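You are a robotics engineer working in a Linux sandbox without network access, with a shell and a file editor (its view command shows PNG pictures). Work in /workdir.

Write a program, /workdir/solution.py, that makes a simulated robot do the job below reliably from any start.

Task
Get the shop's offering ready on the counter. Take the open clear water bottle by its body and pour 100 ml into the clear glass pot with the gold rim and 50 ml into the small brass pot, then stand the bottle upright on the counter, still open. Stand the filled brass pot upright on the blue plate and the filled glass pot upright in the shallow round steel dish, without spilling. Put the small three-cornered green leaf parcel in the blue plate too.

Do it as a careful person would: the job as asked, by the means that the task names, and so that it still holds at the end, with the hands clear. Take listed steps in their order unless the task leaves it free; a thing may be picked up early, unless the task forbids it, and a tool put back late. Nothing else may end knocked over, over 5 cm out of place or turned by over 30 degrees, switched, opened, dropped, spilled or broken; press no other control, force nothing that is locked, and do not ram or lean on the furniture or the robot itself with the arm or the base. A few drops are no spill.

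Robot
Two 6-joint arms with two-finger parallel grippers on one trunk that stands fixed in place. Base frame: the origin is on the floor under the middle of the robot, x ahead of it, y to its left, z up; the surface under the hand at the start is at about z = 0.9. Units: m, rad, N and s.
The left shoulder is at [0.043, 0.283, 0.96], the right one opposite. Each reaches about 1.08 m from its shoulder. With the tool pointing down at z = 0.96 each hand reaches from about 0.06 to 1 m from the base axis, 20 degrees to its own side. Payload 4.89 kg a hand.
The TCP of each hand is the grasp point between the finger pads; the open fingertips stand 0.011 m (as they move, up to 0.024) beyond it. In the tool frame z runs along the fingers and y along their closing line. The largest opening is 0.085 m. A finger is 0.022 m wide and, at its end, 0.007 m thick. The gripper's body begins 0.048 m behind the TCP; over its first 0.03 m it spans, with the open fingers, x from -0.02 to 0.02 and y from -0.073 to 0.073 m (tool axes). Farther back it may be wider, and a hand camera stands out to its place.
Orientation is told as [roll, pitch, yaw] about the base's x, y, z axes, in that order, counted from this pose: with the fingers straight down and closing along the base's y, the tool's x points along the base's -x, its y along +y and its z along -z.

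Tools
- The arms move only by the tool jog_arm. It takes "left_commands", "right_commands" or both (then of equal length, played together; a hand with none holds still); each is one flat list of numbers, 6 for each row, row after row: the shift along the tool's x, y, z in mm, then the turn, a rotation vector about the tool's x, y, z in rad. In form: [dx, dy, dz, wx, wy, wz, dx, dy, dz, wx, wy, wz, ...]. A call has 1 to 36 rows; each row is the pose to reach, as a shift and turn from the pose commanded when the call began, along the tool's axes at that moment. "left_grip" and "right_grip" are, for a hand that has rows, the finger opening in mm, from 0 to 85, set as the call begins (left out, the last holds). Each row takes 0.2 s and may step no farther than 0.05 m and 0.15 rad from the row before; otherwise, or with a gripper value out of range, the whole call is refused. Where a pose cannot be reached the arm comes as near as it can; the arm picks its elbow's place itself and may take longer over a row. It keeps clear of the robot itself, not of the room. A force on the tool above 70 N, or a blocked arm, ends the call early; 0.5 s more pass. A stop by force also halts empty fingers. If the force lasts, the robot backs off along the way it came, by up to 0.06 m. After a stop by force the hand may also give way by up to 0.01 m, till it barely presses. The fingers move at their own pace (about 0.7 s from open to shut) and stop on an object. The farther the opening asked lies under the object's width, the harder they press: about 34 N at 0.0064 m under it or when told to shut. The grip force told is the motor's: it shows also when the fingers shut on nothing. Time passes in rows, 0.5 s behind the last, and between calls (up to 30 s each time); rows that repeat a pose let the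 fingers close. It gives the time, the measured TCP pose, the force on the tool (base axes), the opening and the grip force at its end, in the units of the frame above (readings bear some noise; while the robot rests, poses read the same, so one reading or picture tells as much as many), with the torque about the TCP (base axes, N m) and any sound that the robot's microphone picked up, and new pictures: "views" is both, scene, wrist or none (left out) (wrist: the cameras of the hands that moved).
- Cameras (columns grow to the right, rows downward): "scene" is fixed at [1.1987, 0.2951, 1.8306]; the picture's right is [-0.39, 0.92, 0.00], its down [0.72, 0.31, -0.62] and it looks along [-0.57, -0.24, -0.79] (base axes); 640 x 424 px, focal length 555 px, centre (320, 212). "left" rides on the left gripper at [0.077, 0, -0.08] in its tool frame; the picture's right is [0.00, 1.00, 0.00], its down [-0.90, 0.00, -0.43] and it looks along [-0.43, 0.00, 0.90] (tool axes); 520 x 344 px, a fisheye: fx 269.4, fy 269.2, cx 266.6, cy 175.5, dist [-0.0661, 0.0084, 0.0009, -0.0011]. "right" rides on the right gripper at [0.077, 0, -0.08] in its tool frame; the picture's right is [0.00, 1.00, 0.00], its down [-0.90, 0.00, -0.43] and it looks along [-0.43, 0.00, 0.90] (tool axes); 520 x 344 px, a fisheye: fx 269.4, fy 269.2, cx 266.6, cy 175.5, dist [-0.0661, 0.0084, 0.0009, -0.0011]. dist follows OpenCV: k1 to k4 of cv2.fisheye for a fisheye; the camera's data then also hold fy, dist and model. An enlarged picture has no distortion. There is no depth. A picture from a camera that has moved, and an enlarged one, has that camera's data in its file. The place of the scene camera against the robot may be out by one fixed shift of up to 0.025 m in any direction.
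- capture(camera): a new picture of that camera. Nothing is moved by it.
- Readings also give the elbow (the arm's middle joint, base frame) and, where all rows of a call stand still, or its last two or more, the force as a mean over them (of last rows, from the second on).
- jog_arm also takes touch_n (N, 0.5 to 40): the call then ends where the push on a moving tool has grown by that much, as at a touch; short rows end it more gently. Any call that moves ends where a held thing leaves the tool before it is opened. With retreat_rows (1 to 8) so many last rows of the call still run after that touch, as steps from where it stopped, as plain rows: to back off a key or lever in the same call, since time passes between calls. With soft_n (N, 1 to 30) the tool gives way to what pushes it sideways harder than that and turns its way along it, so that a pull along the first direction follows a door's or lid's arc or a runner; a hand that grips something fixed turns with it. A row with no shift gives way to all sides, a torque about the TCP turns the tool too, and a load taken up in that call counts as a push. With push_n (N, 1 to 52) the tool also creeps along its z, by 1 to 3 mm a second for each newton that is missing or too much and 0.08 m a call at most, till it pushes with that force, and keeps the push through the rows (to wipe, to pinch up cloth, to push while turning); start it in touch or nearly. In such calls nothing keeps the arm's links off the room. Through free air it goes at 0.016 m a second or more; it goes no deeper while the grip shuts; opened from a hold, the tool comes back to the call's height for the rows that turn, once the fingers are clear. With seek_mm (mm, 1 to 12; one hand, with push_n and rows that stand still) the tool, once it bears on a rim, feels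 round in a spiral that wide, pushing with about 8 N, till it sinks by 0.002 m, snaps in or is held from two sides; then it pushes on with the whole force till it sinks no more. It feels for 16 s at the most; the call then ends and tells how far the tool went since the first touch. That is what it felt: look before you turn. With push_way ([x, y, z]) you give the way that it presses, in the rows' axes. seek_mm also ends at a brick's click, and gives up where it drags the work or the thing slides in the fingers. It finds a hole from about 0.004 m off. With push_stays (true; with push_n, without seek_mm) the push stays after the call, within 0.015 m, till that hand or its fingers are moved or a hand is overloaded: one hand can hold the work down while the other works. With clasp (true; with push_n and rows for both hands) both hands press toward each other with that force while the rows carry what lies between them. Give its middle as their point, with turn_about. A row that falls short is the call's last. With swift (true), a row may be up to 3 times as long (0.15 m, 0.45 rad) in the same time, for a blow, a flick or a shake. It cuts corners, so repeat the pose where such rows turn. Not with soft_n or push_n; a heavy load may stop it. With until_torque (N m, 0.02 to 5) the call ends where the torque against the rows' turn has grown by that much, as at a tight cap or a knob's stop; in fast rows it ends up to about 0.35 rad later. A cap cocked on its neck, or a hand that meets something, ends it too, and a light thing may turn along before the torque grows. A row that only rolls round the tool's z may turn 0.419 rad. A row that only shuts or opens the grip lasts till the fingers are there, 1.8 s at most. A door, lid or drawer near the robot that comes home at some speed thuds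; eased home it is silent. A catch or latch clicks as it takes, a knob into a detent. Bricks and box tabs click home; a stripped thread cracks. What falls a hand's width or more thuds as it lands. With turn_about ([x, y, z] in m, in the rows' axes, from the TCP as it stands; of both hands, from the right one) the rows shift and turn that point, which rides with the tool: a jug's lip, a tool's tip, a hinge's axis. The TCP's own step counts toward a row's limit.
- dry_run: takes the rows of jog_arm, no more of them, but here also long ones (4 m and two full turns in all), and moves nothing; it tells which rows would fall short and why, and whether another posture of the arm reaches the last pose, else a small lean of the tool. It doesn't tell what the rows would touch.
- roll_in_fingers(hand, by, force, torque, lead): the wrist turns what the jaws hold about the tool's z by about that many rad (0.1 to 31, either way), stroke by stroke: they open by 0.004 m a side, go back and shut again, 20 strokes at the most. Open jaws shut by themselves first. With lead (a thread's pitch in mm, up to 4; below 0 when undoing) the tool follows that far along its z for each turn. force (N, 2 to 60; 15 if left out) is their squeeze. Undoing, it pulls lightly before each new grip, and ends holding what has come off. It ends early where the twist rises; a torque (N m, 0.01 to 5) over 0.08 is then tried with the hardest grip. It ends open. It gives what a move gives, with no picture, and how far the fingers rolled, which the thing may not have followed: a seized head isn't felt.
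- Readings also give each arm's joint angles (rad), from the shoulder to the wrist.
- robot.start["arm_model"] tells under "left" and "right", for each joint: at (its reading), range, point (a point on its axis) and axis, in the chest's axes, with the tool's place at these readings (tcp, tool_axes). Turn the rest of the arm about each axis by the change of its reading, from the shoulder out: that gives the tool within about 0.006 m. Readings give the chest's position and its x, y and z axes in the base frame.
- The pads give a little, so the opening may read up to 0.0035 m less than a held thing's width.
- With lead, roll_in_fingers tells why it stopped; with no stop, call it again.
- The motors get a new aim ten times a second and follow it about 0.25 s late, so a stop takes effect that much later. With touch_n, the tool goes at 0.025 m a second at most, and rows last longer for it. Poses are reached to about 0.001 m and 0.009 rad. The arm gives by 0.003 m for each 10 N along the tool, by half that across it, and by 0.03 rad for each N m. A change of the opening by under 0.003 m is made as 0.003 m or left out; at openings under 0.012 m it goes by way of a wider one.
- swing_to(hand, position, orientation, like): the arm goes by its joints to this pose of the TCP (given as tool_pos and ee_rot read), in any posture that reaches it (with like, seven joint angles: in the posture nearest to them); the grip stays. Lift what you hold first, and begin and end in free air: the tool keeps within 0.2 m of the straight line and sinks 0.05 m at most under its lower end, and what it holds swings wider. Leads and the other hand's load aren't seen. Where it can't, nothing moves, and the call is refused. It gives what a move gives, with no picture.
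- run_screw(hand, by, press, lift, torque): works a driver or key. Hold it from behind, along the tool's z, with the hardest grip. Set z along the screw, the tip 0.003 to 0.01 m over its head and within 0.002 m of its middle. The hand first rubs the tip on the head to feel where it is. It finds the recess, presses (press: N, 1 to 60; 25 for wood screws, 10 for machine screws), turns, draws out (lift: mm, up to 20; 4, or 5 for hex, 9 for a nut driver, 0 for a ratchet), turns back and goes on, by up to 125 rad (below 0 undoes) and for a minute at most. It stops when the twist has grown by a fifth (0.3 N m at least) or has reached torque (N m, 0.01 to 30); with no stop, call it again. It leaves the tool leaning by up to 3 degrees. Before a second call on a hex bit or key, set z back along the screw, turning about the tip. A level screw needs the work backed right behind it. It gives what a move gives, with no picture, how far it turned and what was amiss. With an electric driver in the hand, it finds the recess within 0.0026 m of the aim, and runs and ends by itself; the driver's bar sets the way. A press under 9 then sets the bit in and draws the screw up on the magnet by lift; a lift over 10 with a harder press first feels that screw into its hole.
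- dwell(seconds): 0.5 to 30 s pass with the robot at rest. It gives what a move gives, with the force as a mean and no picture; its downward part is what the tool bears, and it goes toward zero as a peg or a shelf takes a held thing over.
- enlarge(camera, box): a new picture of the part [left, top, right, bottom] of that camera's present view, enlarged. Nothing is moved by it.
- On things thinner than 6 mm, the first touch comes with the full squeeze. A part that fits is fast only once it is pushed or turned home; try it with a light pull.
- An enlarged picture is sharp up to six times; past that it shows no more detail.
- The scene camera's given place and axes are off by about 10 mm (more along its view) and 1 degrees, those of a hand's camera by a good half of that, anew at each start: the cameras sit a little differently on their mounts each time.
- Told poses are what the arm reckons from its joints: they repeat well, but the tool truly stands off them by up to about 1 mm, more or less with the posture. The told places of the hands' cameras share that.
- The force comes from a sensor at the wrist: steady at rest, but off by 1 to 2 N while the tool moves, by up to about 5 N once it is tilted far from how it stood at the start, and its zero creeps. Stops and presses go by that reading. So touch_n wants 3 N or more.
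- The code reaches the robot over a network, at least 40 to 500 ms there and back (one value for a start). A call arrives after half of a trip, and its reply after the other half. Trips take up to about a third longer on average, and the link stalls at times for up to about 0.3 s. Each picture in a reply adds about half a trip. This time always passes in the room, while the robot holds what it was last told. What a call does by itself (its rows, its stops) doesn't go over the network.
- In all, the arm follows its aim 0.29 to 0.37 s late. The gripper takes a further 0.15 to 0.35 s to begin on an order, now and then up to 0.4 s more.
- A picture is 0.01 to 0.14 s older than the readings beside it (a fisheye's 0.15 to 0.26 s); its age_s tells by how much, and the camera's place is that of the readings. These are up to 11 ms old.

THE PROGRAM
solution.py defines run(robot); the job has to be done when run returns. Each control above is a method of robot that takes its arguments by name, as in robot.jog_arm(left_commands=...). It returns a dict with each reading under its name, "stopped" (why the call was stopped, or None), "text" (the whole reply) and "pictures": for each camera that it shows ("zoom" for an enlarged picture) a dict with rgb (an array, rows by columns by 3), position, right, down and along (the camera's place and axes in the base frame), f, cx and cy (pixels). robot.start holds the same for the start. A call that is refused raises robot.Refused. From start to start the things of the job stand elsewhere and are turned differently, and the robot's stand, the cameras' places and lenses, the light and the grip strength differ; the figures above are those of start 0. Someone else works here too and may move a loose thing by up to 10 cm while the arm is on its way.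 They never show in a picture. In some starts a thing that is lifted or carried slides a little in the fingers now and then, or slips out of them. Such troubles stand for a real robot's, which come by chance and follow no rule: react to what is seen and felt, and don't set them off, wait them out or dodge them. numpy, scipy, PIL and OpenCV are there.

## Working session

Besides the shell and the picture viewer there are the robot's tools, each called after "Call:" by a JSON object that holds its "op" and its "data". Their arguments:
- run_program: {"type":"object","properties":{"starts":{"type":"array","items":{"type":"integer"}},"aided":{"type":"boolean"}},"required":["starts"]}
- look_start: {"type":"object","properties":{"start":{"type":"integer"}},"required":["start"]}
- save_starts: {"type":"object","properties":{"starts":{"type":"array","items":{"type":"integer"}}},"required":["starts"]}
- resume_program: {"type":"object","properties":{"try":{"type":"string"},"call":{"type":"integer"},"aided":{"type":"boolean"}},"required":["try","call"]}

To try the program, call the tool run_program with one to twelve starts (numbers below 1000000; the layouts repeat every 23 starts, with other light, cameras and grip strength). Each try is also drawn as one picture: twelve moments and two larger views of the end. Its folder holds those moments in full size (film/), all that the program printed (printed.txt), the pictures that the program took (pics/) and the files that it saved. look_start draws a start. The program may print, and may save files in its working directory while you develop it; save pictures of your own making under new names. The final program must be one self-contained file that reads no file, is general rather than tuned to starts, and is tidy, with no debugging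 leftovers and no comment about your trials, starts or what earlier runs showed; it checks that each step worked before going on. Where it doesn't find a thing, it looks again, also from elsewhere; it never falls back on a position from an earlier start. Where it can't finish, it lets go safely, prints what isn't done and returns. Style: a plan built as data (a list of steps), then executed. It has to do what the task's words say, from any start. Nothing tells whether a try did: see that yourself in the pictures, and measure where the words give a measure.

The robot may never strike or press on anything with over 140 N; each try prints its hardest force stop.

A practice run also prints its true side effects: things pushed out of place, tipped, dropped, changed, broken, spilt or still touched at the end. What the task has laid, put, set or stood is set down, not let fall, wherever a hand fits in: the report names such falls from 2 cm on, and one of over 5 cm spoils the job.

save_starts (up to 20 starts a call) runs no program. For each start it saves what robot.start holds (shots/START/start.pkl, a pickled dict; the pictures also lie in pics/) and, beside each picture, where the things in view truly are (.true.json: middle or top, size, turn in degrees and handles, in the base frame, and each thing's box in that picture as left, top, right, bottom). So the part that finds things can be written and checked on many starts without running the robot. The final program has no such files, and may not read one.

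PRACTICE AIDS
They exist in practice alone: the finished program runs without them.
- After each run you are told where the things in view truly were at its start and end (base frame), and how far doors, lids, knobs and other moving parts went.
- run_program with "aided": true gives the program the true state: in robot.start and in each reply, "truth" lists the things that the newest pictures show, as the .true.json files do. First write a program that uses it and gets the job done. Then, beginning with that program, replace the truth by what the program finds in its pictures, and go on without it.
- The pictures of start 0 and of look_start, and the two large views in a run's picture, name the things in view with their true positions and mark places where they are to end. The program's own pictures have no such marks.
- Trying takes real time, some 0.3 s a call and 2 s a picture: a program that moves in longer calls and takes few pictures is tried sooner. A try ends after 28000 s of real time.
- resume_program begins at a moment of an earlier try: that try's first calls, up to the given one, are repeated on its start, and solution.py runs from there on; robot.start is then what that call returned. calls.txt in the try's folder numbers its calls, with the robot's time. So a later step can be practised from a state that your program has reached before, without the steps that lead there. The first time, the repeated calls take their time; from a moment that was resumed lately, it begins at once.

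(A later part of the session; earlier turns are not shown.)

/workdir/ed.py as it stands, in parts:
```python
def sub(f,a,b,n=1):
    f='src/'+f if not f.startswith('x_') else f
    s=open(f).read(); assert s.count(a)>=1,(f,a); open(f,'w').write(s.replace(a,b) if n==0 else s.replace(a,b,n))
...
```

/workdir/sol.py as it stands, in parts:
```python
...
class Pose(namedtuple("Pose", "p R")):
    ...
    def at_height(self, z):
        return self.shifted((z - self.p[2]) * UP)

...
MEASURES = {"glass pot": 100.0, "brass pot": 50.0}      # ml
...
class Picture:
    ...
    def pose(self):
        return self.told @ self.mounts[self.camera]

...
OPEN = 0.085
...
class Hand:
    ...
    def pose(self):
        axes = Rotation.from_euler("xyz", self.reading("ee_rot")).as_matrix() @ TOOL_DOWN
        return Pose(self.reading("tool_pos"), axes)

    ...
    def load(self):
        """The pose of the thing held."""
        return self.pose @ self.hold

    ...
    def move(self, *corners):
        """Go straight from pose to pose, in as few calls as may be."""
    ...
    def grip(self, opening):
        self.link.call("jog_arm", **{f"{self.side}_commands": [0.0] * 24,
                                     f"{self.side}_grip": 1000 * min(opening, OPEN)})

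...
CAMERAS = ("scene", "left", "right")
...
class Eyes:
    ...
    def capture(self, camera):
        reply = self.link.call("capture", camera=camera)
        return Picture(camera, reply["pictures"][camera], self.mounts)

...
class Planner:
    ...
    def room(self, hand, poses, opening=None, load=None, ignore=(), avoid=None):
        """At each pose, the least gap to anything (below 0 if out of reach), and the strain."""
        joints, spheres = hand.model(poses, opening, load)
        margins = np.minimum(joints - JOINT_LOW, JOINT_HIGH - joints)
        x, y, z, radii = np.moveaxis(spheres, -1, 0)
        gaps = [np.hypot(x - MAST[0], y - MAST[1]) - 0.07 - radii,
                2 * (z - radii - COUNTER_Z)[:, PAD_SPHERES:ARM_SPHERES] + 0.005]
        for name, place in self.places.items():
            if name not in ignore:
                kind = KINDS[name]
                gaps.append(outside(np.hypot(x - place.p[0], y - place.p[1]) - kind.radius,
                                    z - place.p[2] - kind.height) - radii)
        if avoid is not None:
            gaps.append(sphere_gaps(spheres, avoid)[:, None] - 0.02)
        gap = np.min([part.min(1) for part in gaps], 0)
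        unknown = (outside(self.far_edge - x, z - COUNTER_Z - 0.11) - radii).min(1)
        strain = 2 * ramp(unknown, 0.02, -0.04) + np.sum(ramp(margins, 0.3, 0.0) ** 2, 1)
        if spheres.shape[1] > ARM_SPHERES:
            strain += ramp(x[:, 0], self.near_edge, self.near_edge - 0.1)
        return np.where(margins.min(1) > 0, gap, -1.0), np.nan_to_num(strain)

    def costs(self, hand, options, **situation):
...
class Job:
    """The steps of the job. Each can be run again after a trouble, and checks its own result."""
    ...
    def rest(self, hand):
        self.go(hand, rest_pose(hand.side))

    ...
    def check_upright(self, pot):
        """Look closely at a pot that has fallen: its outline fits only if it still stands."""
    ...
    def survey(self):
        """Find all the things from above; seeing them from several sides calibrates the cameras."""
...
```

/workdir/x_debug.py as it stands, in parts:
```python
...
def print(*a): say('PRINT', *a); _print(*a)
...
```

Call:
{"op": "run_program", "data": {"starts": [1037,1038,1039,1040,1041,1042,1043,1044,1045,1046,1047,1048]}}

```text
start 1037: the program ran to its end; ended at 382 s after 333 calls; force stops 0; side effects: none; picture: runs/022_start1037/film.png
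truly, at the start (base frame, m): water bottle middle [0.543, -0.002, 1.041], turned 173.0 degrees; glass pot middle [0.533, -0.242, 0.934], turned -41.0 degrees; brass pot middle [0.753, 0.095, 0.93], turned 36.0 degrees; counter top top [0.773, 0.0, 0.9], turned -90.0 degrees; blue plate middle [0.559, 0.374, 0.913], turned 3.0 degrees; parts dish middle [0.623, -0.421, 0.911], turned 71.0 degrees; leaf parcel middle [0.459, 0.134, 0.91], turned -122.0 degrees; bottle cap middle [0.72, -0.1, 0.908], turned -90.0 degrees
truly, at the end (base frame, m): water bottle middle [0.577, -0.041, 1.041], turned -177.0 degrees; glass pot middle [0.622, -0.422, 0.938], turned -55.0 degrees; brass pot middle [0.577, 0.404, 0.934], turned 35.0 degrees; counter top top [0.773, 0.0, 0.9], turned -90.0 degrees; blue plate middle [0.559, 0.374, 0.913], turned 3.0 degrees; parts dish middle [0.623, -0.421, 0.911], turned 71.0 degrees; leaf parcel middle [0.539, 0.341, 0.914], turned -57.0 degrees
truly, parts that move: bronze reel bail turns from 0 (shut) to 118 (open) degrees: -0 at the start, -0 to -0 on the way, -0 at the end; bronze reel rotor turns from 0 (shut) to 360 (open) degrees: -0 at the start, -0 to -0 on the way, -0 at the end; small silver reel bail turns from 0 (shut) to 118 (open) degrees: -0 at the start, -0 to -0 on the way, -0 at the end; large silver reel bail turns from 0 (shut) to 118 (open) degrees: -0 at the start, -0 to -0 on the way, -0 at the end; medium silver reel rotor turns from 0 (shut) to 360 (open) degrees: -0 at the start, -0 to -0 on the way, -0 at the end; small silver reel rotor turns from 0 (shut) to 360 (open) degrees: -0 at the start, -0 to -0 on the way, -0 at the end; medium silver reel bail turns from 0 (shut) to 118 (open) degrees: -0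 at the start, -0 to -0 on the way, -0 at the end; medium silver reel crank turns from 0 (shut) to 360 (open) degrees: -0 at the start, -0 to -0 on the way, -0 at the end
Poured 98 ml into the glass pot
Poured 52 ml into the brass pot
The bottle holds 154 ml less than before
Done

start 1038: the program ran to its end; ended at 338 s after 317 calls; force stops 0; side effects: none; picture: runs/022_start1038/film.png
truly, at the start (base frame, m): water bottle middle [0.552, -0.114, 1.041], turned -130.0 degrees; glass pot middle [0.632, -0.298, 0.934], turned -61.0 degrees; brass pot middle [0.495, 0.079, 0.93], turned -51.0 degrees; counter top top [0.823, 0.051, 0.9], turned -90.0 degrees; blue plate middle [0.573, 0.516, 0.913], turned 94.0 degrees; parts dish middle [0.632, -0.461, 0.911], turned 49.0 degrees; leaf parcel middle [0.751, 0.199, 0.91], turned -77.0 degrees
truly, at the end (base frame, m): water bottle middle [0.677, -0.036, 1.041], turned -68.0 degrees; glass pot middle [0.632, -0.461, 0.938], turned -77.0 degrees; brass pot middle [0.555, 0.546, 0.934], turned 9.0 degrees; counter top top [0.823, 0.051, 0.9], turned -90.0 degrees; blue plate middle [0.573, 0.516, 0.913], turned 94.0 degrees; parts dish middle [0.632, -0.461, 0.911], turned 49.0 degrees; leaf parcel middle [0.578, 0.47, 0.916], turned -13.0 degrees
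truly, parts that move: large silver reel bail turns from 0 (shut) to 118 (open) degrees: -0 at the start, -0 to -0 on the way, -0 at the end; large silver reel rotor turns from 0 (shut) to 360 (open) degrees: 0 at the start, 0 to 0 on the way, 0 at the end; small silver reel rotor turns from 0 (shut) to 360 (open) degrees: -0 at the start, -0 to -0 on the way, -0 at the end; small silver reel crank turns from 0 (shut) to 360 (open) degrees: -0 at the start, -0 to -0 on the way, -0 at the end; small silver reel bail turns from 0 (shut) to 118 (open) degrees: -0 at the start, -0 to -0 on the way, -0 at the end; bronze reel rotor turns from 0 (shut) to 360 (open) degrees: -0 at the start, -0 to -0 on the way, -0 at the end; bronze reel bail turns from 0 (shut) to 118 (open) degrees: -0 at the start, -0 to -0 on the way, -0 at the end; bronze reel grip turns from 0 (shut) to 360 (open) degrees: 0 at the start, 0 to 0 on the way, 0 at the end
Poured 102 ml into the glass pot
Poured 49 ml into the brass pot
The bottle holds 150 ml less than before
Done

start 1039: the program ran to its end; ended at 395 s after 301 calls; force stops 0; side effects: none; picture: runs/022_start1039/film.png
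truly, at the start (base frame, m): water bottle middle [0.626, -0.056, 1.041], turned -102.0 degrees; glass pot middle [0.619, -0.241, 0.934], turned -140.0 degrees; brass pot middle [0.682, 0.168, 0.93], turned -157.0 degrees; counter top top [0.823, 0.05, 0.9], turned -90.0 degrees; blue plate middle [0.611, 0.571, 0.913], turned 66.0 degrees; parts dish middle [0.635, -0.52, 0.911], turned -58.0 degrees; leaf parcel middle [0.502, 0.282, 0.91], turned 131.0 degrees
truly, at the end (base frame, m): water bottle middle [0.605, -0.034, 1.041], turned -70.0 degrees; glass pot middle [0.634, -0.519, 0.938], turned -169.0 degrees; brass pot middle [0.628, 0.602, 0.934], turned -127.0 degrees; counter top top [0.823, 0.05, 0.9], turned -90.0 degrees; blue plate middle [0.611, 0.571, 0.913], turned 66.0 degrees; parts dish middle [0.635, -0.52, 0.911], turned -58.0 degrees; leaf parcel middle [0.597, 0.549, 0.916], turned -146.0 degrees
truly, parts that move: large silver reel bail turns from 0 (shut) to 118 (open) degrees: -0 at the start, -0 to -0 on the way, -0 at the end; large silver reel rotor turns from 0 (shut) to 360 (open) degrees: 0 at the start, 0 to 0 on the way, 0 at the end; medium silver reel rotor turns from 0 (shut) to 360 (open) degrees: -0 at the start, -0 to -0 on the way, -0 at the end; medium silver reel crank turns from 0 (shut) to 360 (open) degrees: -0 at the start, -0 to -0 on the way, -0 at the end; small silver reel rotor turns from 0 (shut) to 360 (open) degrees: -0 at the start, -0 to -0 on the way, -0 at the end; small silver reel crank turns from 0 (shut) to 360 (open) degrees: -0 at the start, -0 to -0 on the way, -0 at the end; small silver reel bail turns from 0 (shut) to 118 (open) degrees: -0 at the start, -0 to -0 on the way, -0 at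 the end; bronze reel rotor turns from 0 (shut) to 360 (open) degrees: -0 at the start, -0 to -0 on the way, -0 at the end
Poured 98 ml into the glass pot
Poured 51 ml into the brass pot
The bottle holds 145 ml less than before
Done

start 1040: the program ran to its end; ended at 388 s after 330 calls; force stops 0; side effects: none; picture: runs/022_start1040/film.png
truly, at the start (base frame, m): water bottle middle [0.562, -0.026, 1.041], turned 93.0 degrees; glass pot middle [0.596, -0.141, 0.934], turned -150.0 degrees; brass pot middle [0.684, 0.163, 0.93], turned -9.0 degrees; counter top top [0.823, 0.1, 0.9], turned -90.0 degrees; blue plate middle [0.662, 0.4, 0.913], turned 116.0 degrees; parts dish middle [0.64, -0.316, 0.911], turned 167.0 degrees; leaf parcel middle [0.552, 0.106, 0.91], turned -143.0 degrees
truly, at the end (base frame, m): water bottle middle [0.725, -0.06, 1.041], turned 76.0 degrees; glass pot middle [0.641, -0.316, 0.938], turned -165.0 degrees; brass pot middle [0.66, 0.437, 0.934], turned 6.0 degrees; counter top top [0.823, 0.1, 0.9], turned -90.0 degrees; blue plate middle [0.662, 0.4, 0.913], turned 116.0 degrees; parts dish middle [0.64, -0.316, 0.911], turned 167.0 degrees; leaf parcel middle [0.646, 0.375, 0.916], turned -133.0 degrees
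truly, parts that move: large silver reel bail turns from 0 (shut) to 118 (open) degrees: -0 at the start, -0 to -0 on the way, -0 at the end; large silver reel rotor turns from 0 (shut) to 360 (open) degrees: 0 at the start, 0 to 0 on the way, 0 at the end; medium silver reel rotor turns from 0 (shut) to 360 (open) degrees: -0 at the start, -0 to -0 on the way, -0 at the end; small silver reel rotor turns from 0 (shut) to 360 (open) degrees: -0 at the start, -0 to -0 on the way, -0 at the end; medium silver reel crank turns from 0 (shut) to 360 (open) degrees: -0 at the start, -0 to -0 on the way, -0 at the end; medium silver reel bail turns from 0 (shut) to 118 (open) degrees: -0 at the start, -0 to -0 on the way, -0 at the end; small silver reel crank turns from 0 (shut) to 360 (open) degrees: -0 at the start, -0 to -0 on the way, -0 at the end; small silver reel bail turns from 0 (shut) to 118 (open) degrees: -0 at the start, -0 to -0 on the way, -0 at the end
Poured 103 ml into the glass pot
Poured 54 ml into the brass pot
The bottle holds 158 ml less than before
Done

start 1041: the program ran to its end; ended at 346 s after 326 calls; force stops 0; side effects: none; picture: runs/022_start1041/film.png
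truly, at the start (base frame, m): water bottle middle [0.682, -0.088, 1.041], turned -32.0 degrees; glass pot middle [0.686, -0.226, 0.934], turned 160.0 degrees; brass pot middle [0.651, 0.077, 0.93], turned 113.0 degrees; counter top top [0.823, 0.05, 0.9], turned -90.0 degrees; blue plate middle [0.681, 0.415, 0.913], turned 119.0 degrees; parts dish middle [0.619, -0.575, 0.911], turned 106.0 degrees; leaf parcel middle [0.507, 0.161, 0.91], turned -82.0 degrees
truly, at the end (base frame, m): water bottle middle [0.629, -0.08, 1.041], turned 8.0 degrees; glass pot middle [0.618, -0.575, 0.938], turned 130.0 degrees; brass pot middle [0.698, 0.445, 0.934], turned 143.0 degrees; counter top top [0.823, 0.05, 0.9], turned -90.0 degrees; blue plate middle [0.681, 0.415, 0.913], turned 119.0 degrees; parts dish middle [0.619, -0.575, 0.911], turned 106.0 degrees; leaf parcel middle [0.664, 0.381, 0.914], turned -53.0 degrees
truly, parts that move: large silver reel bail turns from 0 (shut) to 118 (open) degrees: -0 at the start, -0 to -0 on the way, -0 at the end; large silver reel rotor turns from 0 (shut) to 360 (open) degrees: 0 at the start, 0 to 0 on the way, 0 at the end; medium silver reel rotor turns from 0 (shut) to 360 (open) degrees: -0 at the start, -0 to -0 on the way, -0 at the end; medium silver reel crank turns from 0 (shut) to 360 (open) degrees: -0 at the start, -0 to -0 on the way, -0 at the end; small silver reel rotor turns from 0 (shut) to 360 (open) degrees: -0 at the start, -0 to -0 on the way, -0 at the end; small silver reel crank turns from 0 (shut) to 360 (open) degrees: -0 at the start, -0 to -0 on the way, -0 at the end; small silver reel bail turns from 0 (shut) to 118 (open) degrees: -0 at the start, -0 to -0 on the way, -0 at the end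; small silver reel grip turns from 0 (shut) to 360 (open) degrees: 0 at the start, 0 to 0 on the way, 0 at the end
Poured 101 ml into the glass pot
Poured 51 ml into the brass pot
The bottle holds 153 ml less than before
Done

start 1042: the program ran to its end; ended at 490 s after 346 calls; force stops 0; side effects: none; picture: runs/022_start1042/film.png
truly, at the start (base frame, m): water bottle middle [0.614, -0.035, 1.041], turned 31.0 degrees; glass pot middle [0.643, -0.185, 0.934], turned 12.0 degrees; brass pot middle [0.757, 0.189, 0.93], turned 174.0 degrees; counter top top [0.823, 0.051, 0.9], turned -90.0 degrees; blue plate middle [0.6, 0.567, 0.913], turned -119.0 degrees; parts dish middle [0.582, -0.383, 0.911], turned -22.0 degrees; leaf parcel middle [0.595, 0.354, 0.91], turned 17.0 degrees
truly, at the end (base frame, m): water bottle middle [0.605, 0.036, 1.041], turned 43.0 degrees; glass pot middle [0.582, -0.384, 0.938], turned 0.0 degrees; brass pot middle [0.598, 0.602, 0.934], turned -171.0 degrees; counter top top [0.823, 0.051, 0.9], turned -90.0 degrees; blue plate middle [0.6, 0.567, 0.913], turned -119.0 degrees; parts dish middle [0.582, -0.383, 0.911], turned -22.0 degrees; leaf parcel middle [0.6, 0.528, 0.914], turned -24.0 degrees
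truly, parts that move: large silver reel bail turns from 0 (shut) to 118 (open) degrees: -0 at the start, -0 to -0 on the way, -0 at the end; medium silver reel rotor turns from 0 (shut) to 360 (open) degrees: -0 at the start, -0 to -0 on the way, -0 at the end; large silver reel rotor turns from 0 (shut) to 360 (open) degrees: 0 at the start, 0 to 0 on the way, 0 at the end; small silver reel rotor turns from 0 (shut) to 360 (open) degrees: -0 at the start, -0 to -0 on the way, -0 at the end; medium silver reel crank turns from 0 (shut) to 360 (open) degrees: -0 at the start, -0 to -0 on the way, -0 at the end; small silver reel crank turns from 0 (shut) to 360 (open) degrees: -0 at the start, -0 to -0 on the way, -0 at the end; small silver reel grip turns from 0 (shut) to 360 (open) degrees: 0 at the start, 0 to 0 on the way, 0 at the end; small silver reel bail turns from 0 (shut) to 118 (open) degrees: -0 at the start, -0 to -0 on the way, -0 at the end
Poured 99 ml into the glass pot
Poured 51 ml into the brass pot
The bottle holds 148 ml less than before
Done

start 1043: the program ran to its end; ended at 486 s after 326 calls; force stops 0; side effects: none; picture: runs/022_start1043/film.png
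truly, at the start (base frame, m): water bottle middle [0.51, -0.036, 1.041], turned 40.0 degrees; glass pot middle [0.48, -0.206, 0.934], turned -166.0 degrees; brass pot middle [0.671, 0.139, 0.93], turned 136.0 degrees; counter top top [0.773, 0.051, 0.9], turned -90.0 degrees; blue plate middle [0.544, 0.408, 0.913], turned 137.0 degrees; parts dish middle [0.611, -0.238, 0.911], turned 1.0 degrees; leaf parcel middle [0.468, 0.112, 0.91], turned -76.0 degrees
truly, at the end (base frame, m): water bottle middle [0.63, -0.064, 1.041], turned -5.0 degrees; glass pot middle [0.611, -0.238, 0.938], turned 178.0 degrees; brass pot middle [0.543, 0.443, 0.934], turned 165.0 degrees; counter top top [0.773, 0.051, 0.9], turned -90.0 degrees; blue plate middle [0.544, 0.408, 0.913], turned 137.0 degrees; parts dish middle [0.611, -0.238, 0.911], turned 1.0 degrees; leaf parcel middle [0.523, 0.368, 0.916], turned -43.0 degrees
truly, parts that move: small silver reel rotor turns from 0 (shut) to 360 (open) degrees: -0 at the start, -0 to -0 on the way, -0 at the end; small silver reel bail turns from 0 (shut) to 118 (open) degrees: -0 at the start, -0 to -0 on the way, -0 at the end; bronze reel bail turns from 0 (shut) to 118 (open) degrees: -0 at the start, -0 to -0 on the way, -0 at the end; large silver reel bail turns from 0 (shut) to 118 (open) degrees: -0 at the start, -0 to -0 on the way, -0 at the end; large silver reel rotor turns from 0 (shut) to 360 (open) degrees: 0 at the start, 0 to 0 on the way, 0 at the end; medium silver reel rotor turns from 0 (shut) to 360 (open) degrees: -0 at the start, -0 to -0 on the way, -0 at the end; medium silver reel crank turns from 0 (shut) to 360 (open) degrees: -0 at the start, -0 to -0 on the way, -0 at the end; medium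 silver reel bail turns from 0 (shut) to 118 (open) degrees: -0 at the start, -0 to -0 on the way, -0 at the end
Poured 99 ml into the glass pot
Poured 49 ml into the brass pot
The bottle holds 149 ml less than before
Done

start 1044: the program ran to its end; ended at 368 s after 328 calls; force stops 0; side effects: none; picture: runs/022_start1044/film.png
truly, at the start (base frame, m): water bottle middle [0.699, 0.015, 1.041], turned 23.0 degrees; glass pot middle [0.701, -0.126, 0.934], turned -38.0 degrees; brass pot middle [0.549, 0.032, 0.93], turned -117.0 degrees; counter top top [0.873, 0.101, 0.9], turned -90.0 degrees; blue plate middle [0.618, 0.628, 0.913], turned 114.0 degrees; parts dish middle [0.593, -0.445, 0.911], turned 0.0 degrees; leaf parcel middle [0.65, 0.22, 0.91], turned -32.0 degrees
truly, at the end (base frame, m): water bottle middle [0.773, 0.085, 1.041], turned 39.0 degrees; glass pot middle [0.593, -0.447, 0.938], turned -69.0 degrees; brass pot middle [0.617, 0.661, 0.934], turned -42.0 degrees; counter top top [0.873, 0.101, 0.9], turned -90.0 degrees; blue plate middle [0.618, 0.628, 0.913], turned 114.0 degrees; parts dish middle [0.593, -0.445, 0.911], turned 0.0 degrees; leaf parcel middle [0.619, 0.588, 0.914], turned -24.0 degrees
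truly, parts that move: large silver reel bail turns from 0 (shut) to 118 (open) degrees: -0 at the start, -0 to -0 on the way, -0 at the end; large silver reel rotor turns from 0 (shut) to 360 (open) degrees: 0 at the start, 0 to 0 on the way, 0 at the end; medium silver reel rotor turns from 0 (shut) to 360 (open) degrees: -0 at the start, -0 to -0 on the way, -0 at the end; medium silver reel bail turns from 0 (shut) to 118 (open) degrees: -0 at the start, -0 to -0 on the way, -0 at the end; small silver reel rotor turns from 0 (shut) to 360 (open) degrees: -0 at the start, -0 to -0 on the way, -0 at the end; small silver reel crank turns from 0 (shut) to 360 (open) degrees: -0 at the start, -0 to -0 on the way, -0 at the end; small silver reel bail turns from 0 (shut) to 118 (open) degrees: -0 at the start, -0 to -0 on the way, -0 at the end; bronze reel rotor turns from 0 (shut) to 360 (open) degrees: -0 at the start, -0 to -0 on the way, -0 at the end
Poured 99 ml into the glass pot
Poured 51 ml into the brass pot
The bottle holds 151 ml less than before
Done

start 1045: the program ran to its end; ended at 483 s after 310 calls; force stops 0; side effects: none; picture: runs/022_start1045/film.png
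truly, at the start (base frame, m): water bottle middle [0.618, -0.071, 1.041], turned -150.0 degrees; glass pot middle [0.685, -0.242, 0.934], turned 156.0 degrees; brass pot middle [0.47, 0.004, 0.93], turned -132.0 degrees; counter top top [0.773, 0.1, 0.9], turned -90.0 degrees; blue plate middle [0.566, 0.622, 0.913], turned 160.0 degrees; parts dish middle [0.532, -0.448, 0.911], turned -85.0 degrees; leaf parcel middle [0.435, 0.141, 0.91], turned -93.0 degrees; bottle cap middle [0.72, 0.0, 0.908], turned -90.0 degrees
truly, at the end (base frame, m): water bottle middle [0.677, 0.085, 1.041], turned -133.0 degrees; glass pot middle [0.531, -0.45, 0.938], turned 140.0 degrees; brass pot middle [0.566, 0.656, 0.934], turned -57.0 degrees; counter top top [0.773, 0.1, 0.9], turned -90.0 degrees; blue plate middle [0.566, 0.622, 0.913], turned 160.0 degrees; parts dish middle [0.532, -0.448, 0.911], turned -85.0 degrees; leaf parcel middle [0.547, 0.581, 0.916], turned -44.0 degrees
truly, parts that move: small silver reel rotor turns from 0 (shut) to 360 (open) degrees: -0 at the start, -0 to -0 on the way, -0 at the end; small silver reel bail turns from 0 (shut) to 118 (open) degrees: -0 at the start, -0 to -0 on the way, -0 at the end; large silver reel bail turns from 0 (shut) to 118 (open) degrees: -0 at the start, -0 to -0 on the way, -0 at the end; large silver reel rotor turns from 0 (shut) to 360 (open) degrees: 0 at the start, 0 to 0 on the way, 0 at the end; medium silver reel rotor turns from 0 (shut) to 360 (open) degrees: -0 at the start, -0 to -0 on the way, -0 at the end; small silver reel grip turns from 0 (shut) to 360 (open) degrees: 0 at the start, 0 to 0 on the way, 0 at the end; bronze reel rotor turns from 0 (shut) to 360 (open) degrees: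 -0 at the start, -0 to -0 on the way, -0 at the end; bronze reel bail turns from 0 (shut) to 118 (open) degrees: -0 at the start, -0 to -0 on the way, -0 at the end
Poured 101 ml into the glass pot
Poured 49 ml into the brass pot
The bottle holds 146 ml less than before
Done

start 1046: the program ran to its end; ended at 345 s after 324 calls; force stops 0; side effects: none; picture: runs/022_start1046/film.png
truly, at the start (base frame, m): water bottle middle [0.624, -0.099, 1.041], turned -126.0 degrees; glass pot middle [0.592, -0.35, 0.934], turned -180.0 degrees; brass pot middle [0.665, 0.031, 0.93], turned 58.0 degrees; counter top top [0.823, 0.0, 0.9], turned -90.0 degrees; blue plate middle [0.574, 0.41, 0.913], turned 90.0 degrees; parts dish middle [0.591, -0.639, 0.911], turned 101.0 degrees; leaf parcel middle [0.527, 0.113, 0.91], turned -161.0 degrees
truly, at the end (base frame, m): water bottle middle [0.58, -0.13, 1.041], turned -77.0 degrees; glass pot middle [0.59, -0.64, 0.938], turned 150.0 degrees; brass pot middle [0.573, 0.446, 0.934], turned 88.0 degrees; counter top top [0.823, 0.0, 0.9], turned -90.0 degrees; blue plate middle [0.574, 0.41, 0.913], turned 90.0 degrees; parts dish middle [0.591, -0.639, 0.911], turned 101.0 degrees; leaf parcel middle [0.558, 0.385, 0.916], turned -132.0 degrees
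truly, parts that move: large silver reel bail turns from 0 (shut) to 118 (open) degrees: -0 at the start, -0 to -0 on the way, -0 at the end; large silver reel rotor turns from 0 (shut) to 360 (open) degrees: 0 at the start, 0 to 0 on the way, 0 at the end; medium silver reel rotor turns from 0 (shut) to 360 (open) degrees: -0 at the start, -0 to -0 on the way, -0 at the end; medium silver reel crank turns from 0 (shut) to 360 (open) degrees: -0 at the start, -0 to -0 on the way, -0 at the end; small silver reel rotor turns from 0 (shut) to 360 (open) degrees: -0 at the start, -0 to -0 on the way, -0 at the end; small silver reel crank turns from 0 (shut) to 360 (open) degrees: -0 at the start, -0 to -0 on the way, -0 at the end; small silver reel bail turns from 0 (shut) to 118 (open) degrees: -0 at the start, -0 to -0 on the way, -0 at the end; bronze reel rotor turns from 0 (shut) to 360 (open) degrees: -0 at the start, -0 to -0 on the way, -0 at the end
Poured 102 ml into the glass pot
Poured 52 ml into the brass pot
The bottle holds 149 ml less than before
Done

start 1047: the program ran to its end; ended at 534 s after 358 calls; force stops 0; side effects: none; picture: runs/022_start1047/film.png
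truly, at the start (base frame, m): water bottle middle [0.521, -0.069, 1.041], turned -72.0 degrees; glass pot middle [0.502, -0.246, 0.934], turned -159.0 degrees; brass pot middle [0.467, 0.075, 0.93], turned -71.0 degrees; counter top top [0.773, 0.051, 0.9], turned -90.0 degrees; blue plate middle [0.624, 0.32, 0.913], turned -80.0 degrees; parts dish middle [0.606, -0.511, 0.911], turned -135.0 degrees; leaf parcel middle [0.578, 0.034, 0.91], turned -2.0 degrees; bottle cap middle [0.72, -0.05, 0.908], turned -90.0 degrees
truly, at the end (base frame, m): water bottle middle [0.673, -0.152, 1.041], turned -93.0 degrees; glass pot middle [0.606, -0.511, 0.938], turned 165.0 degrees; brass pot middle [0.625, 0.355, 0.934], turned -26.0 degrees; counter top top [0.773, 0.051, 0.9], turned -90.0 degrees; blue plate middle [0.624, 0.32, 0.913], turned -80.0 degrees; parts dish middle [0.606, -0.511, 0.911], turned -135.0 degrees; leaf parcel middle [0.606, 0.281, 0.916], turned -42.0 degrees
truly, parts that move: small silver reel rotor turns from 0 (shut) to 360 (open) degrees: -0 at the start, -0 to -0 on the way, -0 at the end; small silver reel bail turns from 0 (shut) to 118 (open) degrees: -0 at the start, -0 to -0 on the way, -0 at the end; bronze reel bail turns from 0 (shut) to 118 (open) degrees: -0 at the start, -0 to -0 on the way, -0 at the end; large silver reel bail turns from 0 (shut) to 118 (open) degrees: -0 at the start, -0 to -0 on the way, -0 at the end; large silver reel rotor turns from 0 (shut) to 360 (open) degrees: 0 at the start, 0 to 0 on the way, 0 at the end; medium silver reel rotor turns from 0 (shut) to 360 (open) degrees: -0 at the start, -0 to -0 on the way, -0 at the end; small silver reel crank turns from 0 (shut) to 360 (open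) degrees: -0 at the start, -0 to -0 on the way, -0 at the end; small silver reel anti-reverse switch turns from -22 (shut) to 22 (open) degrees: -22 at the start, -22 to -22 on the way, -22 at the end
Poured 103 ml into the glass pot
Poured 48 ml into the brass pot
The bottle holds 160 ml less than before
Done

start 1048: the program ran to its end; ended at 446 s after 349 calls; force stops 0; side effects: none; picture: runs/022_start1048/film.png
truly, at the start (base frame, m): water bottle middle [0.569, -0.066, 1.041], turned 10.0 degrees; glass pot middle [0.527, -0.198, 0.934], turned -20.0 degrees; brass pot middle [0.505, 0.201, 0.93], turned 7.0 degrees; counter top top [0.773, 0.051, 0.9], turned -90.0 degrees; blue plate middle [0.598, 0.418, 0.913], turned 100.0 degrees; parts dish middle [0.529, -0.375, 0.911], turned 70.0 degrees; leaf parcel middle [0.663, 0.051, 0.91], turned -166.0 degrees; bottle cap middle [0.72, -0.05, 0.908], turned -90.0 degrees
truly, at the end (base frame, m): water bottle middle [0.653, -0.134, 1.041], turned 79.0 degrees; glass pot middle [0.528, -0.376, 0.938], turned -50.0 degrees; brass pot middle [0.58, 0.45, 0.934], turned 28.0 degrees; counter top top [0.773, 0.051, 0.9], turned -90.0 degrees; blue plate middle [0.598, 0.418, 0.913], turned 100.0 degrees; parts dish middle [0.529, -0.375, 0.911], turned 70.0 degrees; leaf parcel middle [0.595, 0.391, 0.916], turned -101.0 degrees
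truly, parts that move: small silver reel rotor turns from 0 (shut) to 360 (open) degrees: -0 at the start, -0 to -0 on the way, -0 at the end; small silver reel bail turns from 0 (shut) to 118 (open) degrees: -0 at the start, -0 to -0 on the way, -0 at the end; bronze reel bail turns from 0 (shut) to 118 (open) degrees: -0 at the start, -0 to -0 on the way, -0 at the end; large silver reel bail turns from 0 (shut) to 118 (open) degrees: -0 at the start, -0 to -0 on the way, -0 at the end; large silver reel rotor turns from 0 (shut) to 360 (open) degrees: 0 at the start, 0 to 0 on the way, 0 at the end; small silver reel grip turns from 0 (shut) to 360 (open) degrees: 0 at the start, 0 to 0 on the way, 0 at the end; bronze reel rotor turns from 0 (shut) to 360 (open) degrees: -0 at the start, -0 to -0 on the way, -0 at the end; small silver reel crank turns from 0 (shut) to 360 (open) degrees: -0 at the start, -0 to -0 on the way, -0 at the end
Poured 103 ml into the glass pot
Poured 52 ml into the brass pot
The bottle holds 157 ml less than before
Done
```

```bash
cd /workdir; for d in runs/022_start10*; do echo "== $d"; grep -E "PRINT|MOVED|STOP|UNSEEN|DRY|REAL|LANDED" $d/log.txt | grep -v -E "Poured|holds|Done" | cut -c1-110 | tr '\n' ';' | sed 's/  */ /g' | cut -c1-700; echo; done; python3 t45.py runs/022_start10* 2>&1 | tail -15; ls runs/022_start1037 runs/022_start1037/film
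```

```text
== runs/022_start1037
 230.7 LANDED bottle slide 0.3; 268.3 LANDED brass pot slide 0.7; 275.7 LANDED brass pot slide 0.1; 308.3 LANDED glass pot slide 2.4; 315.2 LANDED glass pot slide -0.2; 359.8 LANDED parcel slide 10.7; 382.4 REAL 1825 CPU 38 PICS 194;

== runs/022_start1038
 198.9 LANDED bottle slide 0.6; 234.8 LANDED brass pot slide 0.2; 241.7 LANDED brass pot slide 0.2; 271.8 LANDED glass pot slide 3.4; 278.2 LANDED glass pot slide 0.1; 318.4 LANDED parcel slide 10.9; 337.9 REAL 1561 CPU 39 PICS 178;

== runs/022_start1039
 232.2 LANDED bottle slide 0.8; 272.5 LANDED brass pot slide 0.3; 280.6 LANDED brass pot slide 0.0; 318.3 LANDED glass pot slide 3.6; 325.6 LANDED glass pot slide 0.0; 371.6 LANDED parcel slide 13.3; 394.7 REAL 1720 CPU 36 PICS 175;

== runs/022_start1040
 239.9 LANDED bottle slide -0.6; 272.1 LANDED brass pot slide 0.1; 279.8 LANDED brass pot slide 0.1; 314.1 LANDED glass pot slide 4.4; 320.9 LANDED glass pot slide 0.1; 363.7 LANDED parcel slide 12.2; 387.4 REAL 1881 CPU 40 PICS 193;

== runs/022_start1041
 206.4 LANDED bottle slide 0.1; 241.2 LANDED brass pot slide 0.7; 248.5 LANDED brass pot slide -0.2; 281.4 LANDED glass pot slide 3.3; 287.9 LANDED glass pot slide 0.0; 326.2 LANDED parcel slide 12.6; 345.9 REAL 1837 CPU 37 PICS 191;

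== runs/022_start1042
 301.1 LANDED bottle slide -0.1; 342.1 LANDED brass pot slide 1.2; 351.2 LANDED brass pot slide 0.2; 393.5 LANDED glass pot slide 2.5; 401.8 LANDED glass pot slide 0.6; 438.5 UNSEEN brass pot; 457.2 LANDED parcel slide 14.4; 489.4 REAL 1961 CPU 41 PICS 209;

== runs/022_start1043
 294.2 LANDED bottle slide -0.1; 339.0 LANDED brass pot slide -0.5; 348.4 LANDED brass pot slide 0.1; 392.9 LANDED glass pot slide 2.6; 431.5 UNSEEN brass pot; 450.8 LANDED parcel slide 13.8; 485.3 REAL 1765 CPU 39 PICS 196;

== runs/022_start1044
 219.9 LANDED bottle slide -1.6; 258.1 LANDED brass pot slide -0.2; 265.2 LANDED brass pot slide 0.2; 300.0 LANDED glass pot slide 3.3; 306.5 LANDED glass pot slide -0.4; 346.5 LANDED parcel slide 10.4; 367.5 REAL 1833 CPU 40 PICS 190;

== runs/022_start1045
 281.2 LANDED bottle slide -1.2; 330.8 LANDED brass pot slide -0.1; 340.2 LANDED brass pot slide -0.1; 382.9 LANDED glass pot slide 3.2; 391.4 LANDED glass pot slide -0.1; 447.3 LANDED parcel slide 13.0; 482.4 REAL 1749 CPU 36 PICS 178;

== runs/022_start1046
 209.8 LANDED bottle slide -0.8; 243.7 LANDED brass pot slide 0.5; 250.6 LANDED brass pot slide 0.0; 280.8 LANDED glass pot slide 3.3; 287.2 LANDED glass pot slide -0.0; 325.4 LANDED parcel slide 10.1; 344.6 REAL 1873 CPU 39 PICS 187;

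== runs/022_start1047
 333.2 LANDED bottle slide 1.3; 372.9 LANDED brass pot slide 0.0; 382.8 LANDED brass pot slide 0.1; 426.1 LANDED glass pot slide 3.3; 434.6 LANDED glass pot slide 0.7; 475.1 UNSEEN brass pot; 499.4 LANDED parcel slide 13.8; 533.9 REAL 2212 CPU 44 PICS 212;

== runs/022_start1048
 281.6 LANDED bottle slide 0.5; 321.0 LANDED brass pot slide 0.8; 329.1 LANDED brass pot slide 0.1; 365.4 LANDED glass pot slide 2.7; 372.9 LANDED glass pot slide 0.1; 419.6 LANDED parcel slide 11.1; 446.0 REAL 2118 CPU 42 PICS 202;

numpy/_core/_methods.py:222: RuntimeWarning: Degrees of freedom <= 0 for slice
  ret = _var(a, axis=axis, dtype=dtype, out=out, ddof=ddof,
numpy/_core/_methods.py:180: RuntimeWarning: invalid value encountered in divide
  arrmean = um.true_divide(arrmean, div, out=arrmean,
numpy/_core/_methods.py:214: RuntimeWarning: invalid value encountered in scalar divide
  ret = ret.dtype.type(ret / rcount)
rate rate,power,t0,const,off [16.5  2.   0.   0.   0. ] cost 0.0 n 0 runs sd nan
t0 rate,power,t0,const,off [16.5  2.   0.   0.   0. ] cost 0.0 n 0 runs sd nan
const rate,power,t0,const,off [16.5  2.   0.   0.   0. ] cost 0.0 n 0 runs sd nan
power rate,power,t0,const,off [16.5  2.   0.   0.   0. ] cost 0.0 n 0 runs sd nan
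all rate,power,t0,const,off [16.5  2.   0.   0.   0. ] cost 0.0 n 0 runs sd nan
fixed rate,power,t0,const,off [16.5  2.   0.   0.   0. ] cost 0.0 n 0 runs sd nan
none rate,power,t0,const,off [16.5  2.   0.   0.   0. ] cost 0.0 n 0 runs sd nan
runs/022_start1037:
calls.txt
film
film.png
log.pkl
log.txt
pics
printed.txt
solution.py

runs/022_start1037/film:
00_0s.png
01_13s.png
02_42s.png
03_62s.png
04_95s.png
05_116s.png
06_150s.png
07_180s.png
08_227s.png
09_273s.png
10_343s.png
11_382s.png
```

View /workdir/runs/022_start1047/film.png

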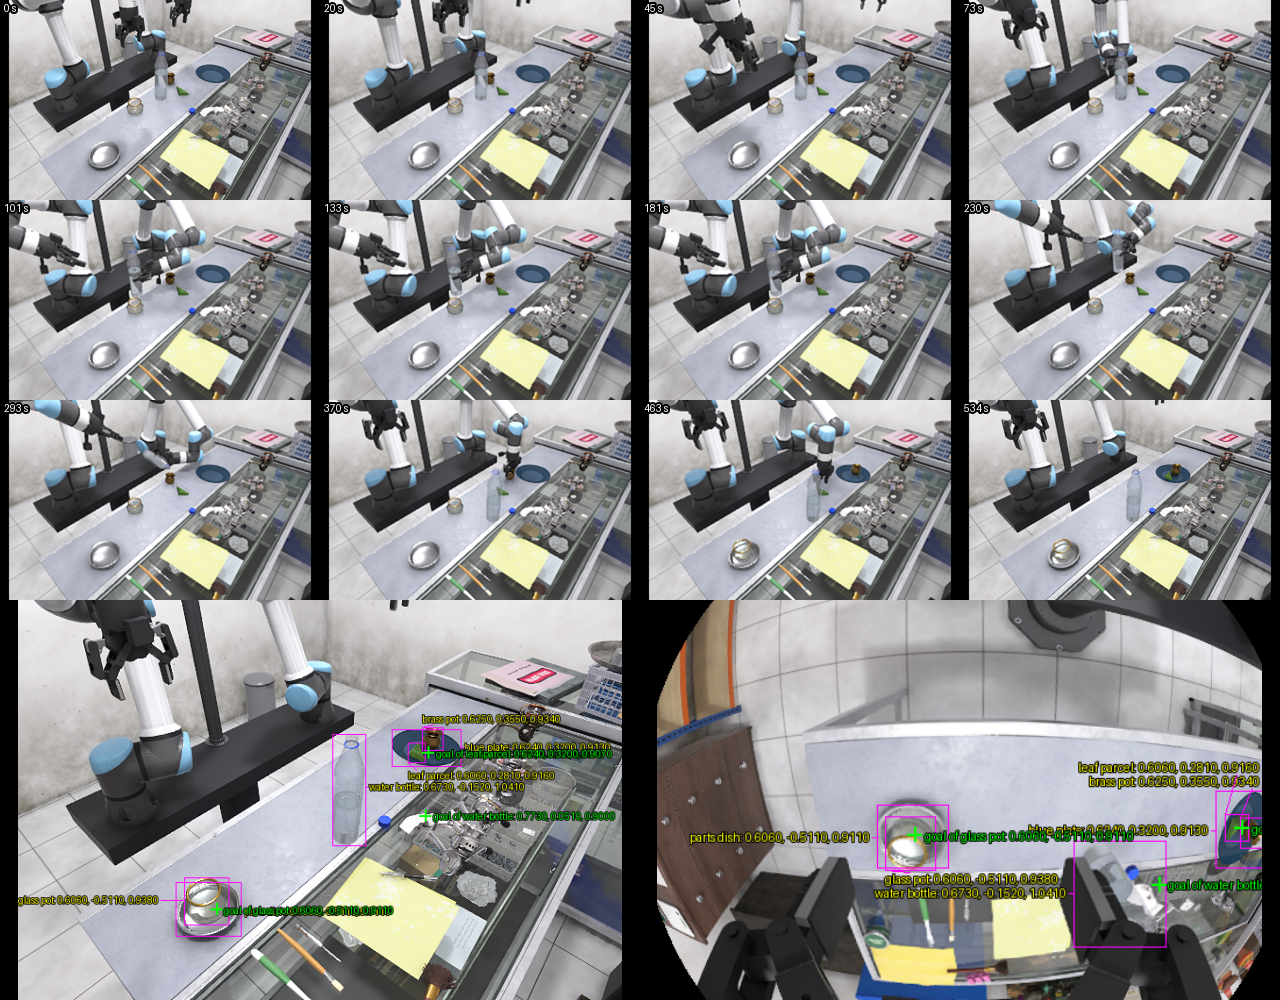

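```bash
cd /workdir; grep -E "PRINT|STOP|SEIZED|STEP" runs/020_start1032/log.txt | cut -c1-150; sed -n '203,209p;228,236p' runs/020_start1032/calls.txt | cut -c1-150
cat > x_upright.py <<'E'

def _run(robot):
    robot.start['pictures'] = {c: robot.capture(camera=c)['pictures'][c] for c in CAMERAS}
    job = Job(robot)
    for h in job.hands.values():
        h.grip(OPEN); h.move(h.pose.at_height(max(h.pose.p[2], 1.2)))
    try: job.survey()
    except Trouble as t: print('survey', t)
    for pot in MEASURES:
        if pot not in job.places: continue
        for h in job.hands.values(): job.rest(h)
        try: job.check_upright(pot); print(pot, 'upright', job.places[pot].p.round(3), round(FIT[1].quality, 2))
        except Trouble as t: print(pot, t, job.places[pot].p.round(3), round(FIT[1].quality, 2))
E
cat sol.py x_debug.py x_upright.py > solution.py
```

```text
   0.0 STEP find the things
  37.8 STEP pour 100 ml into the glass pot
  77.8 SEIZED left bottle 0.0623 39.6
 178.1 STEP pour 50 ml into the brass pot
 275.4 STEP stand the bottle on the counter
 299.2 STEP measure what is left in the bottle
 299.2 PRINT Poured 101 ml into the glass pot
 299.2 PRINT Poured 48 ml into the brass pot
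 299.2 PRINT The bottle holds 155 ml less than before
 299.2 STEP stand the brass pot on the plate
 327.1 SEIZED left brass pot 0.0576 39.5
 332.6 STOP stopped in row 11 (left hand): the held thing left the tool; the commanded pose is now the measured one
 334.4 PRINT stand the brass pot on the plate: the brass pot has slipped out of the fingers
 360.3 PRINT stand the brass pot on the plate: the fingers did not get the brass pot
 383.4 PRINT stand the brass pot on the plate: the fingers did not get the brass pot
 407.0 PRINT stand the brass pot on the plate: the fingers did not get the brass pot
 430.4 PRINT stand the brass pot on the plate: the fingers did not get the brass pot
 453.9 PRINT stand the brass pot on the plate: the fingers did not get the brass pot
 478.2 PRINT stand the brass pot on the plate: the fingers did not get the brass pot
 505.1 SEIZED left brass pot 0.0572 39.7
 560.8 PRINT stand the brass pot on the plate: the brass pot is not to be found
 617.3 STEP stand the glass pot in the dish
 648.8 SEIZED right glass pot 0.0626 36.6
 670.4 STEP put the parcel in the plate
 700.4 SEIZED left parcel 0.0385 32.8
 717.4 STEP clear the hands and check the offering
 744.0 PRINT Done
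 744.0 PRINT The brass pot slipped out of the fingers on the way and may have lost water
203 292.2 s jog_arm
204 294.8 s jog_arm
205 297.2 s jog_arm
206 299.2 s jog_arm
207 299.6 s enlarge
208 300.3 s enlarge
209 301.1 s enlarge
228 328.9 s dry_run
229 329.4 s dry_run
230 332.6 s jog_arm
231 334.4 s dwell
232 336.8 s jog_arm
233 338.7 s jog_arm
234 339.1 s enlarge
235 339.8 s enlarge
236 340.5 s enlarge
```

Call:
{"op": "resume_program", "data": {"try": "020_start1032", "call": 233}}

```text
start 1032: the program ran to its end; ended at 354 s after 10 calls; force stops 0; side effects: brass pot tipped; spilled 43 ml or g; something was spilt; picture: runs/023_start1032/film.png
truly, at the start (base frame, m): water bottle middle [0.525, 0.074, 1.041], turned -77.0 degrees; glass pot middle [0.615, -0.153, 0.934], turned 129.0 degrees; brass pot middle [0.711, 0.109, 0.93], turned 173.0 degrees; counter top top [0.773, 0.1, 0.9], turned -90.0 degrees; blue plate middle [0.56, 0.479, 0.913], turned -80.0 degrees; parts dish middle [0.546, -0.322, 0.911], turned -162.0 degrees; leaf parcel middle [0.585, 0.236, 0.91], turned -128.0 degrees
truly, at the end (base frame, m): water bottle middle [0.53, 0.014, 1.041], turned -108.0 degrees; glass pot middle [0.615, -0.153, 0.934], turned 129.0 degrees; brass pot middle [0.633, 0.198, 0.928], turned 26.0 degrees; counter top top [0.773, 0.1, 0.9], turned -90.0 degrees; blue plate middle [0.56, 0.479, 0.913], turned -80.0 degrees; parts dish middle [0.546, -0.322, 0.911], turned -162.0 degrees; leaf parcel middle [0.583, 0.238, 0.91], turned -128.0 degrees; medium silver reel drag knob middle [0.923, 0.169, 0.99], turned -129.0 degrees
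truly, parts that move: medium silver reel rotor turns from 0 (shut) to 360 (open) degrees: -0 at the start, -0 to -0 on the way, -0 at the end; small silver reel rotor turns from 0 (shut) to 360 (open) degrees: -0 at the start, -0 to -0 on the way, -0 at the end; medium silver reel bail turns from 0 (shut) to 118 (open) degrees: -0 at the start, -0 to -0 on the way, -0 at the end
survey there is no free way for the left hand
```

```bash
cd /workdir; cat runs/023_start1032/log.txt | cut -c1-330; python3 - <<'E'
import pickle,numpy as np
L=pickle.load(open('runs/023_start1032/log.pkl','rb'))
for e in L:
    if e[0]=='call' and e[1]=='jog_arm': r=e[3]; print(e[1],{k:r[k] for k in r if 'tool_pos' in k or 'ee_rot' in k or 'joint' in k})
E
```

```text
 350.9   route left [0.53 0.24 1.34] None
 350.9   route right [ 0.4  -0.42  1.3 ] (3, np.float64(1.34))
 353.5   route left [0.53 0.24 1.34] None
 353.5 PRINT survey there is no free way for the left hand
 353.5 REAL 31 CPU 1 PICS 0
jog_arm {'left_tool_pos': [0.6611, 0.2335, 1.0527], 'left_ee_rot': [-0.005, -0.002, 0.15], 'left_joint angles': [0.084, 0.307, 0.0, 1.445, 1.756, 1.566, 0.234], 'right_tool_pos': [0.4, -0.4201, 1.3001], 'right_ee_rot': [0.0, 0.002, 0.0], 'right_joint angles': [-0.405, -0.325, 0.0, 1.421, 1.094, 1.571, -0.407], "left joints allow a turn about the tool's z of": [3.142, -2.793]}
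jog_arm {'left_tool_pos': [0.6607, 0.2335, 1.1994], 'left_ee_rot': [-0.005, -0.002, 0.15], 'left_joint angles': [0.084, 0.309, 0.0, 1.066, 1.379, 1.566, 0.234], 'right_tool_pos': [0.3999, -0.4201, 1.3002], 'right_ee_rot': [0.0, 0.002, 0.0], 'right_joint angles': [-0.405, -0.325, 0.0, 1.421, 1.094, 1.571, -0.407], "left joints allow a turn about the tool's z of": [3.142, -2.793]}
jog_arm {'left_tool_pos': [0.6607, 0.2335, 1.1994], 'left_ee_rot': [-0.005, -0.002, 0.15], 'left_joint angles': [0.084, 0.309, 0.0, 1.066, 1.379, 1.566, 0.234], 'right_tool_pos': [0.4, -0.4201, 1.3001], 'right_ee_rot': [0.0, 0.002, 0.0], 'right_joint angles': [-0.405, -0.325, 0.0, 1.421, 1.094, 1.571, -0.407], "right joints allow a turn about the tool's z of": [3.316, -2.618]}
jog_arm {'left_tool_pos': [0.6613, 0.2331, 1.3405], 'left_ee_rot': [-0.005, -0.002, 0.15], 'left_joint angles': [0.086, 0.541, 0.0, 0.312, 0.857, 1.566, 0.236], 'right_tool_pos': [0.4, -0.4202, 1.3001], 'right_ee_rot': [0.0, 0.002, 0.0], 'right_joint angles': [-0.405, -0.325, 0.0, 1.421, 1.094, 1.571, -0.407], "left joints allow a turn about the tool's z of": [3.142, -2.793]}
jog_arm {'left_tool_pos': [0.6613, 0.2332, 1.3404], 'left_ee_rot': [-0.005, -0.002, 0.15], 'left_joint angles': [0.086, 0.541, 0.0, 0.311, 0.855, 1.566, 0.236], 'right_tool_pos': [0.3999, -0.4203, 1.3398], 'right_ee_rot': [0.0, 0.002, 0.0], 'right_joint angles': [-0.405, -0.278, 0.0, 1.274, 0.995, 1.571, -0.407], "right joints allow a turn about the tool's z of": [3.316, -2.618]}
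jog_arm {'left_tool_pos': [0.6613, 0.2332, 1.3403], 'left_ee_rot': [-0.005, -0.002, 0.15], 'left_joint angles': [0.086, 0.541, 0.0, 0.311, 0.855, 1.566, 0.236], 'right_tool_pos': [0.3997, -0.4203, 1.3002], 'right_ee_rot': [0.0, 0.002, 0.0], 'right_joint angles': [-0.405, -0.325, 0.0, 1.419, 1.093, 1.571, -0.407], "right joints allow a turn about the tool's z of": [3.316, -2.618]}
```

```bash
cd /workdir; python3 - <<'E'
from ed import *
sub('g_planner.py','''        return np.where(margins.min(1) > 0, gap, -1.0), np.nan_to_num(strain)
''','''        excess = np.nan_to_num(-margins.min(1), nan=10.0)
        return np.where(excess < 0, gap, np.fmin(gap, -0.1 * excess)), np.nan_to_num(strain)
''')
E
sh build.sh; python3 - <<'E'
import pickle,glob,numpy as np
P=[];
for f in glob.glob('shots/*/start.pkl'):
    s=pickle.load(open(f,'rb')); P.append(np.r_[s['left_tool_pos'],s['right_tool_pos'],s['left_ee_rot'],s['right_ee_rot']])
for f in glob.glob('runs/02[02]_start*/log.pkl'):
    pass
P=np.array(P); print(len(P)); print(P.min(0).round(3)); print(P.max(0).round(3))
E
python3 t22.py 0 23 | cut -c1-100 | awk '{print $1,$2,$NF}' | tr '\n' ';'; cat sol.py x_debug.py x_upright.py > solution.py
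```

```text
40
[ 0.338  0.094  1.199  0.344 -0.284  1.204 -0.002 -0.002 -0.003 -0.003
 -0.002 -0.002]
[ 0.57   0.354  1.308  0.539 -0.075  1.308  0.002  0.003  0.002  0.004
  0.002  0.002]
0 ok r15,90,0;1 ok r30,90,0;2 ok r15,90,0;3 ok r30,90,0;4 ok r30,90,0;5 ok l-15,-90,0;6 ok r45,90,0;7 ok l0,-90,0;8 ok r45,90,0;9 ok r15,90,0;10 ok r15,90,0;11 ok r30,90,0;12 ok l-15,-90,0;13 ok r30,90,0;14 ok r30,90,0;15 ok l0,-90,0;16 ok r30,90,0;17 ok r30,90,0;18 ok l-30,-90,0;19 ok l-15,-90,0;20 ok l0,-90,18;21 ok r15,90,0;22 ok r15,90,0;MEAN high 23;
```

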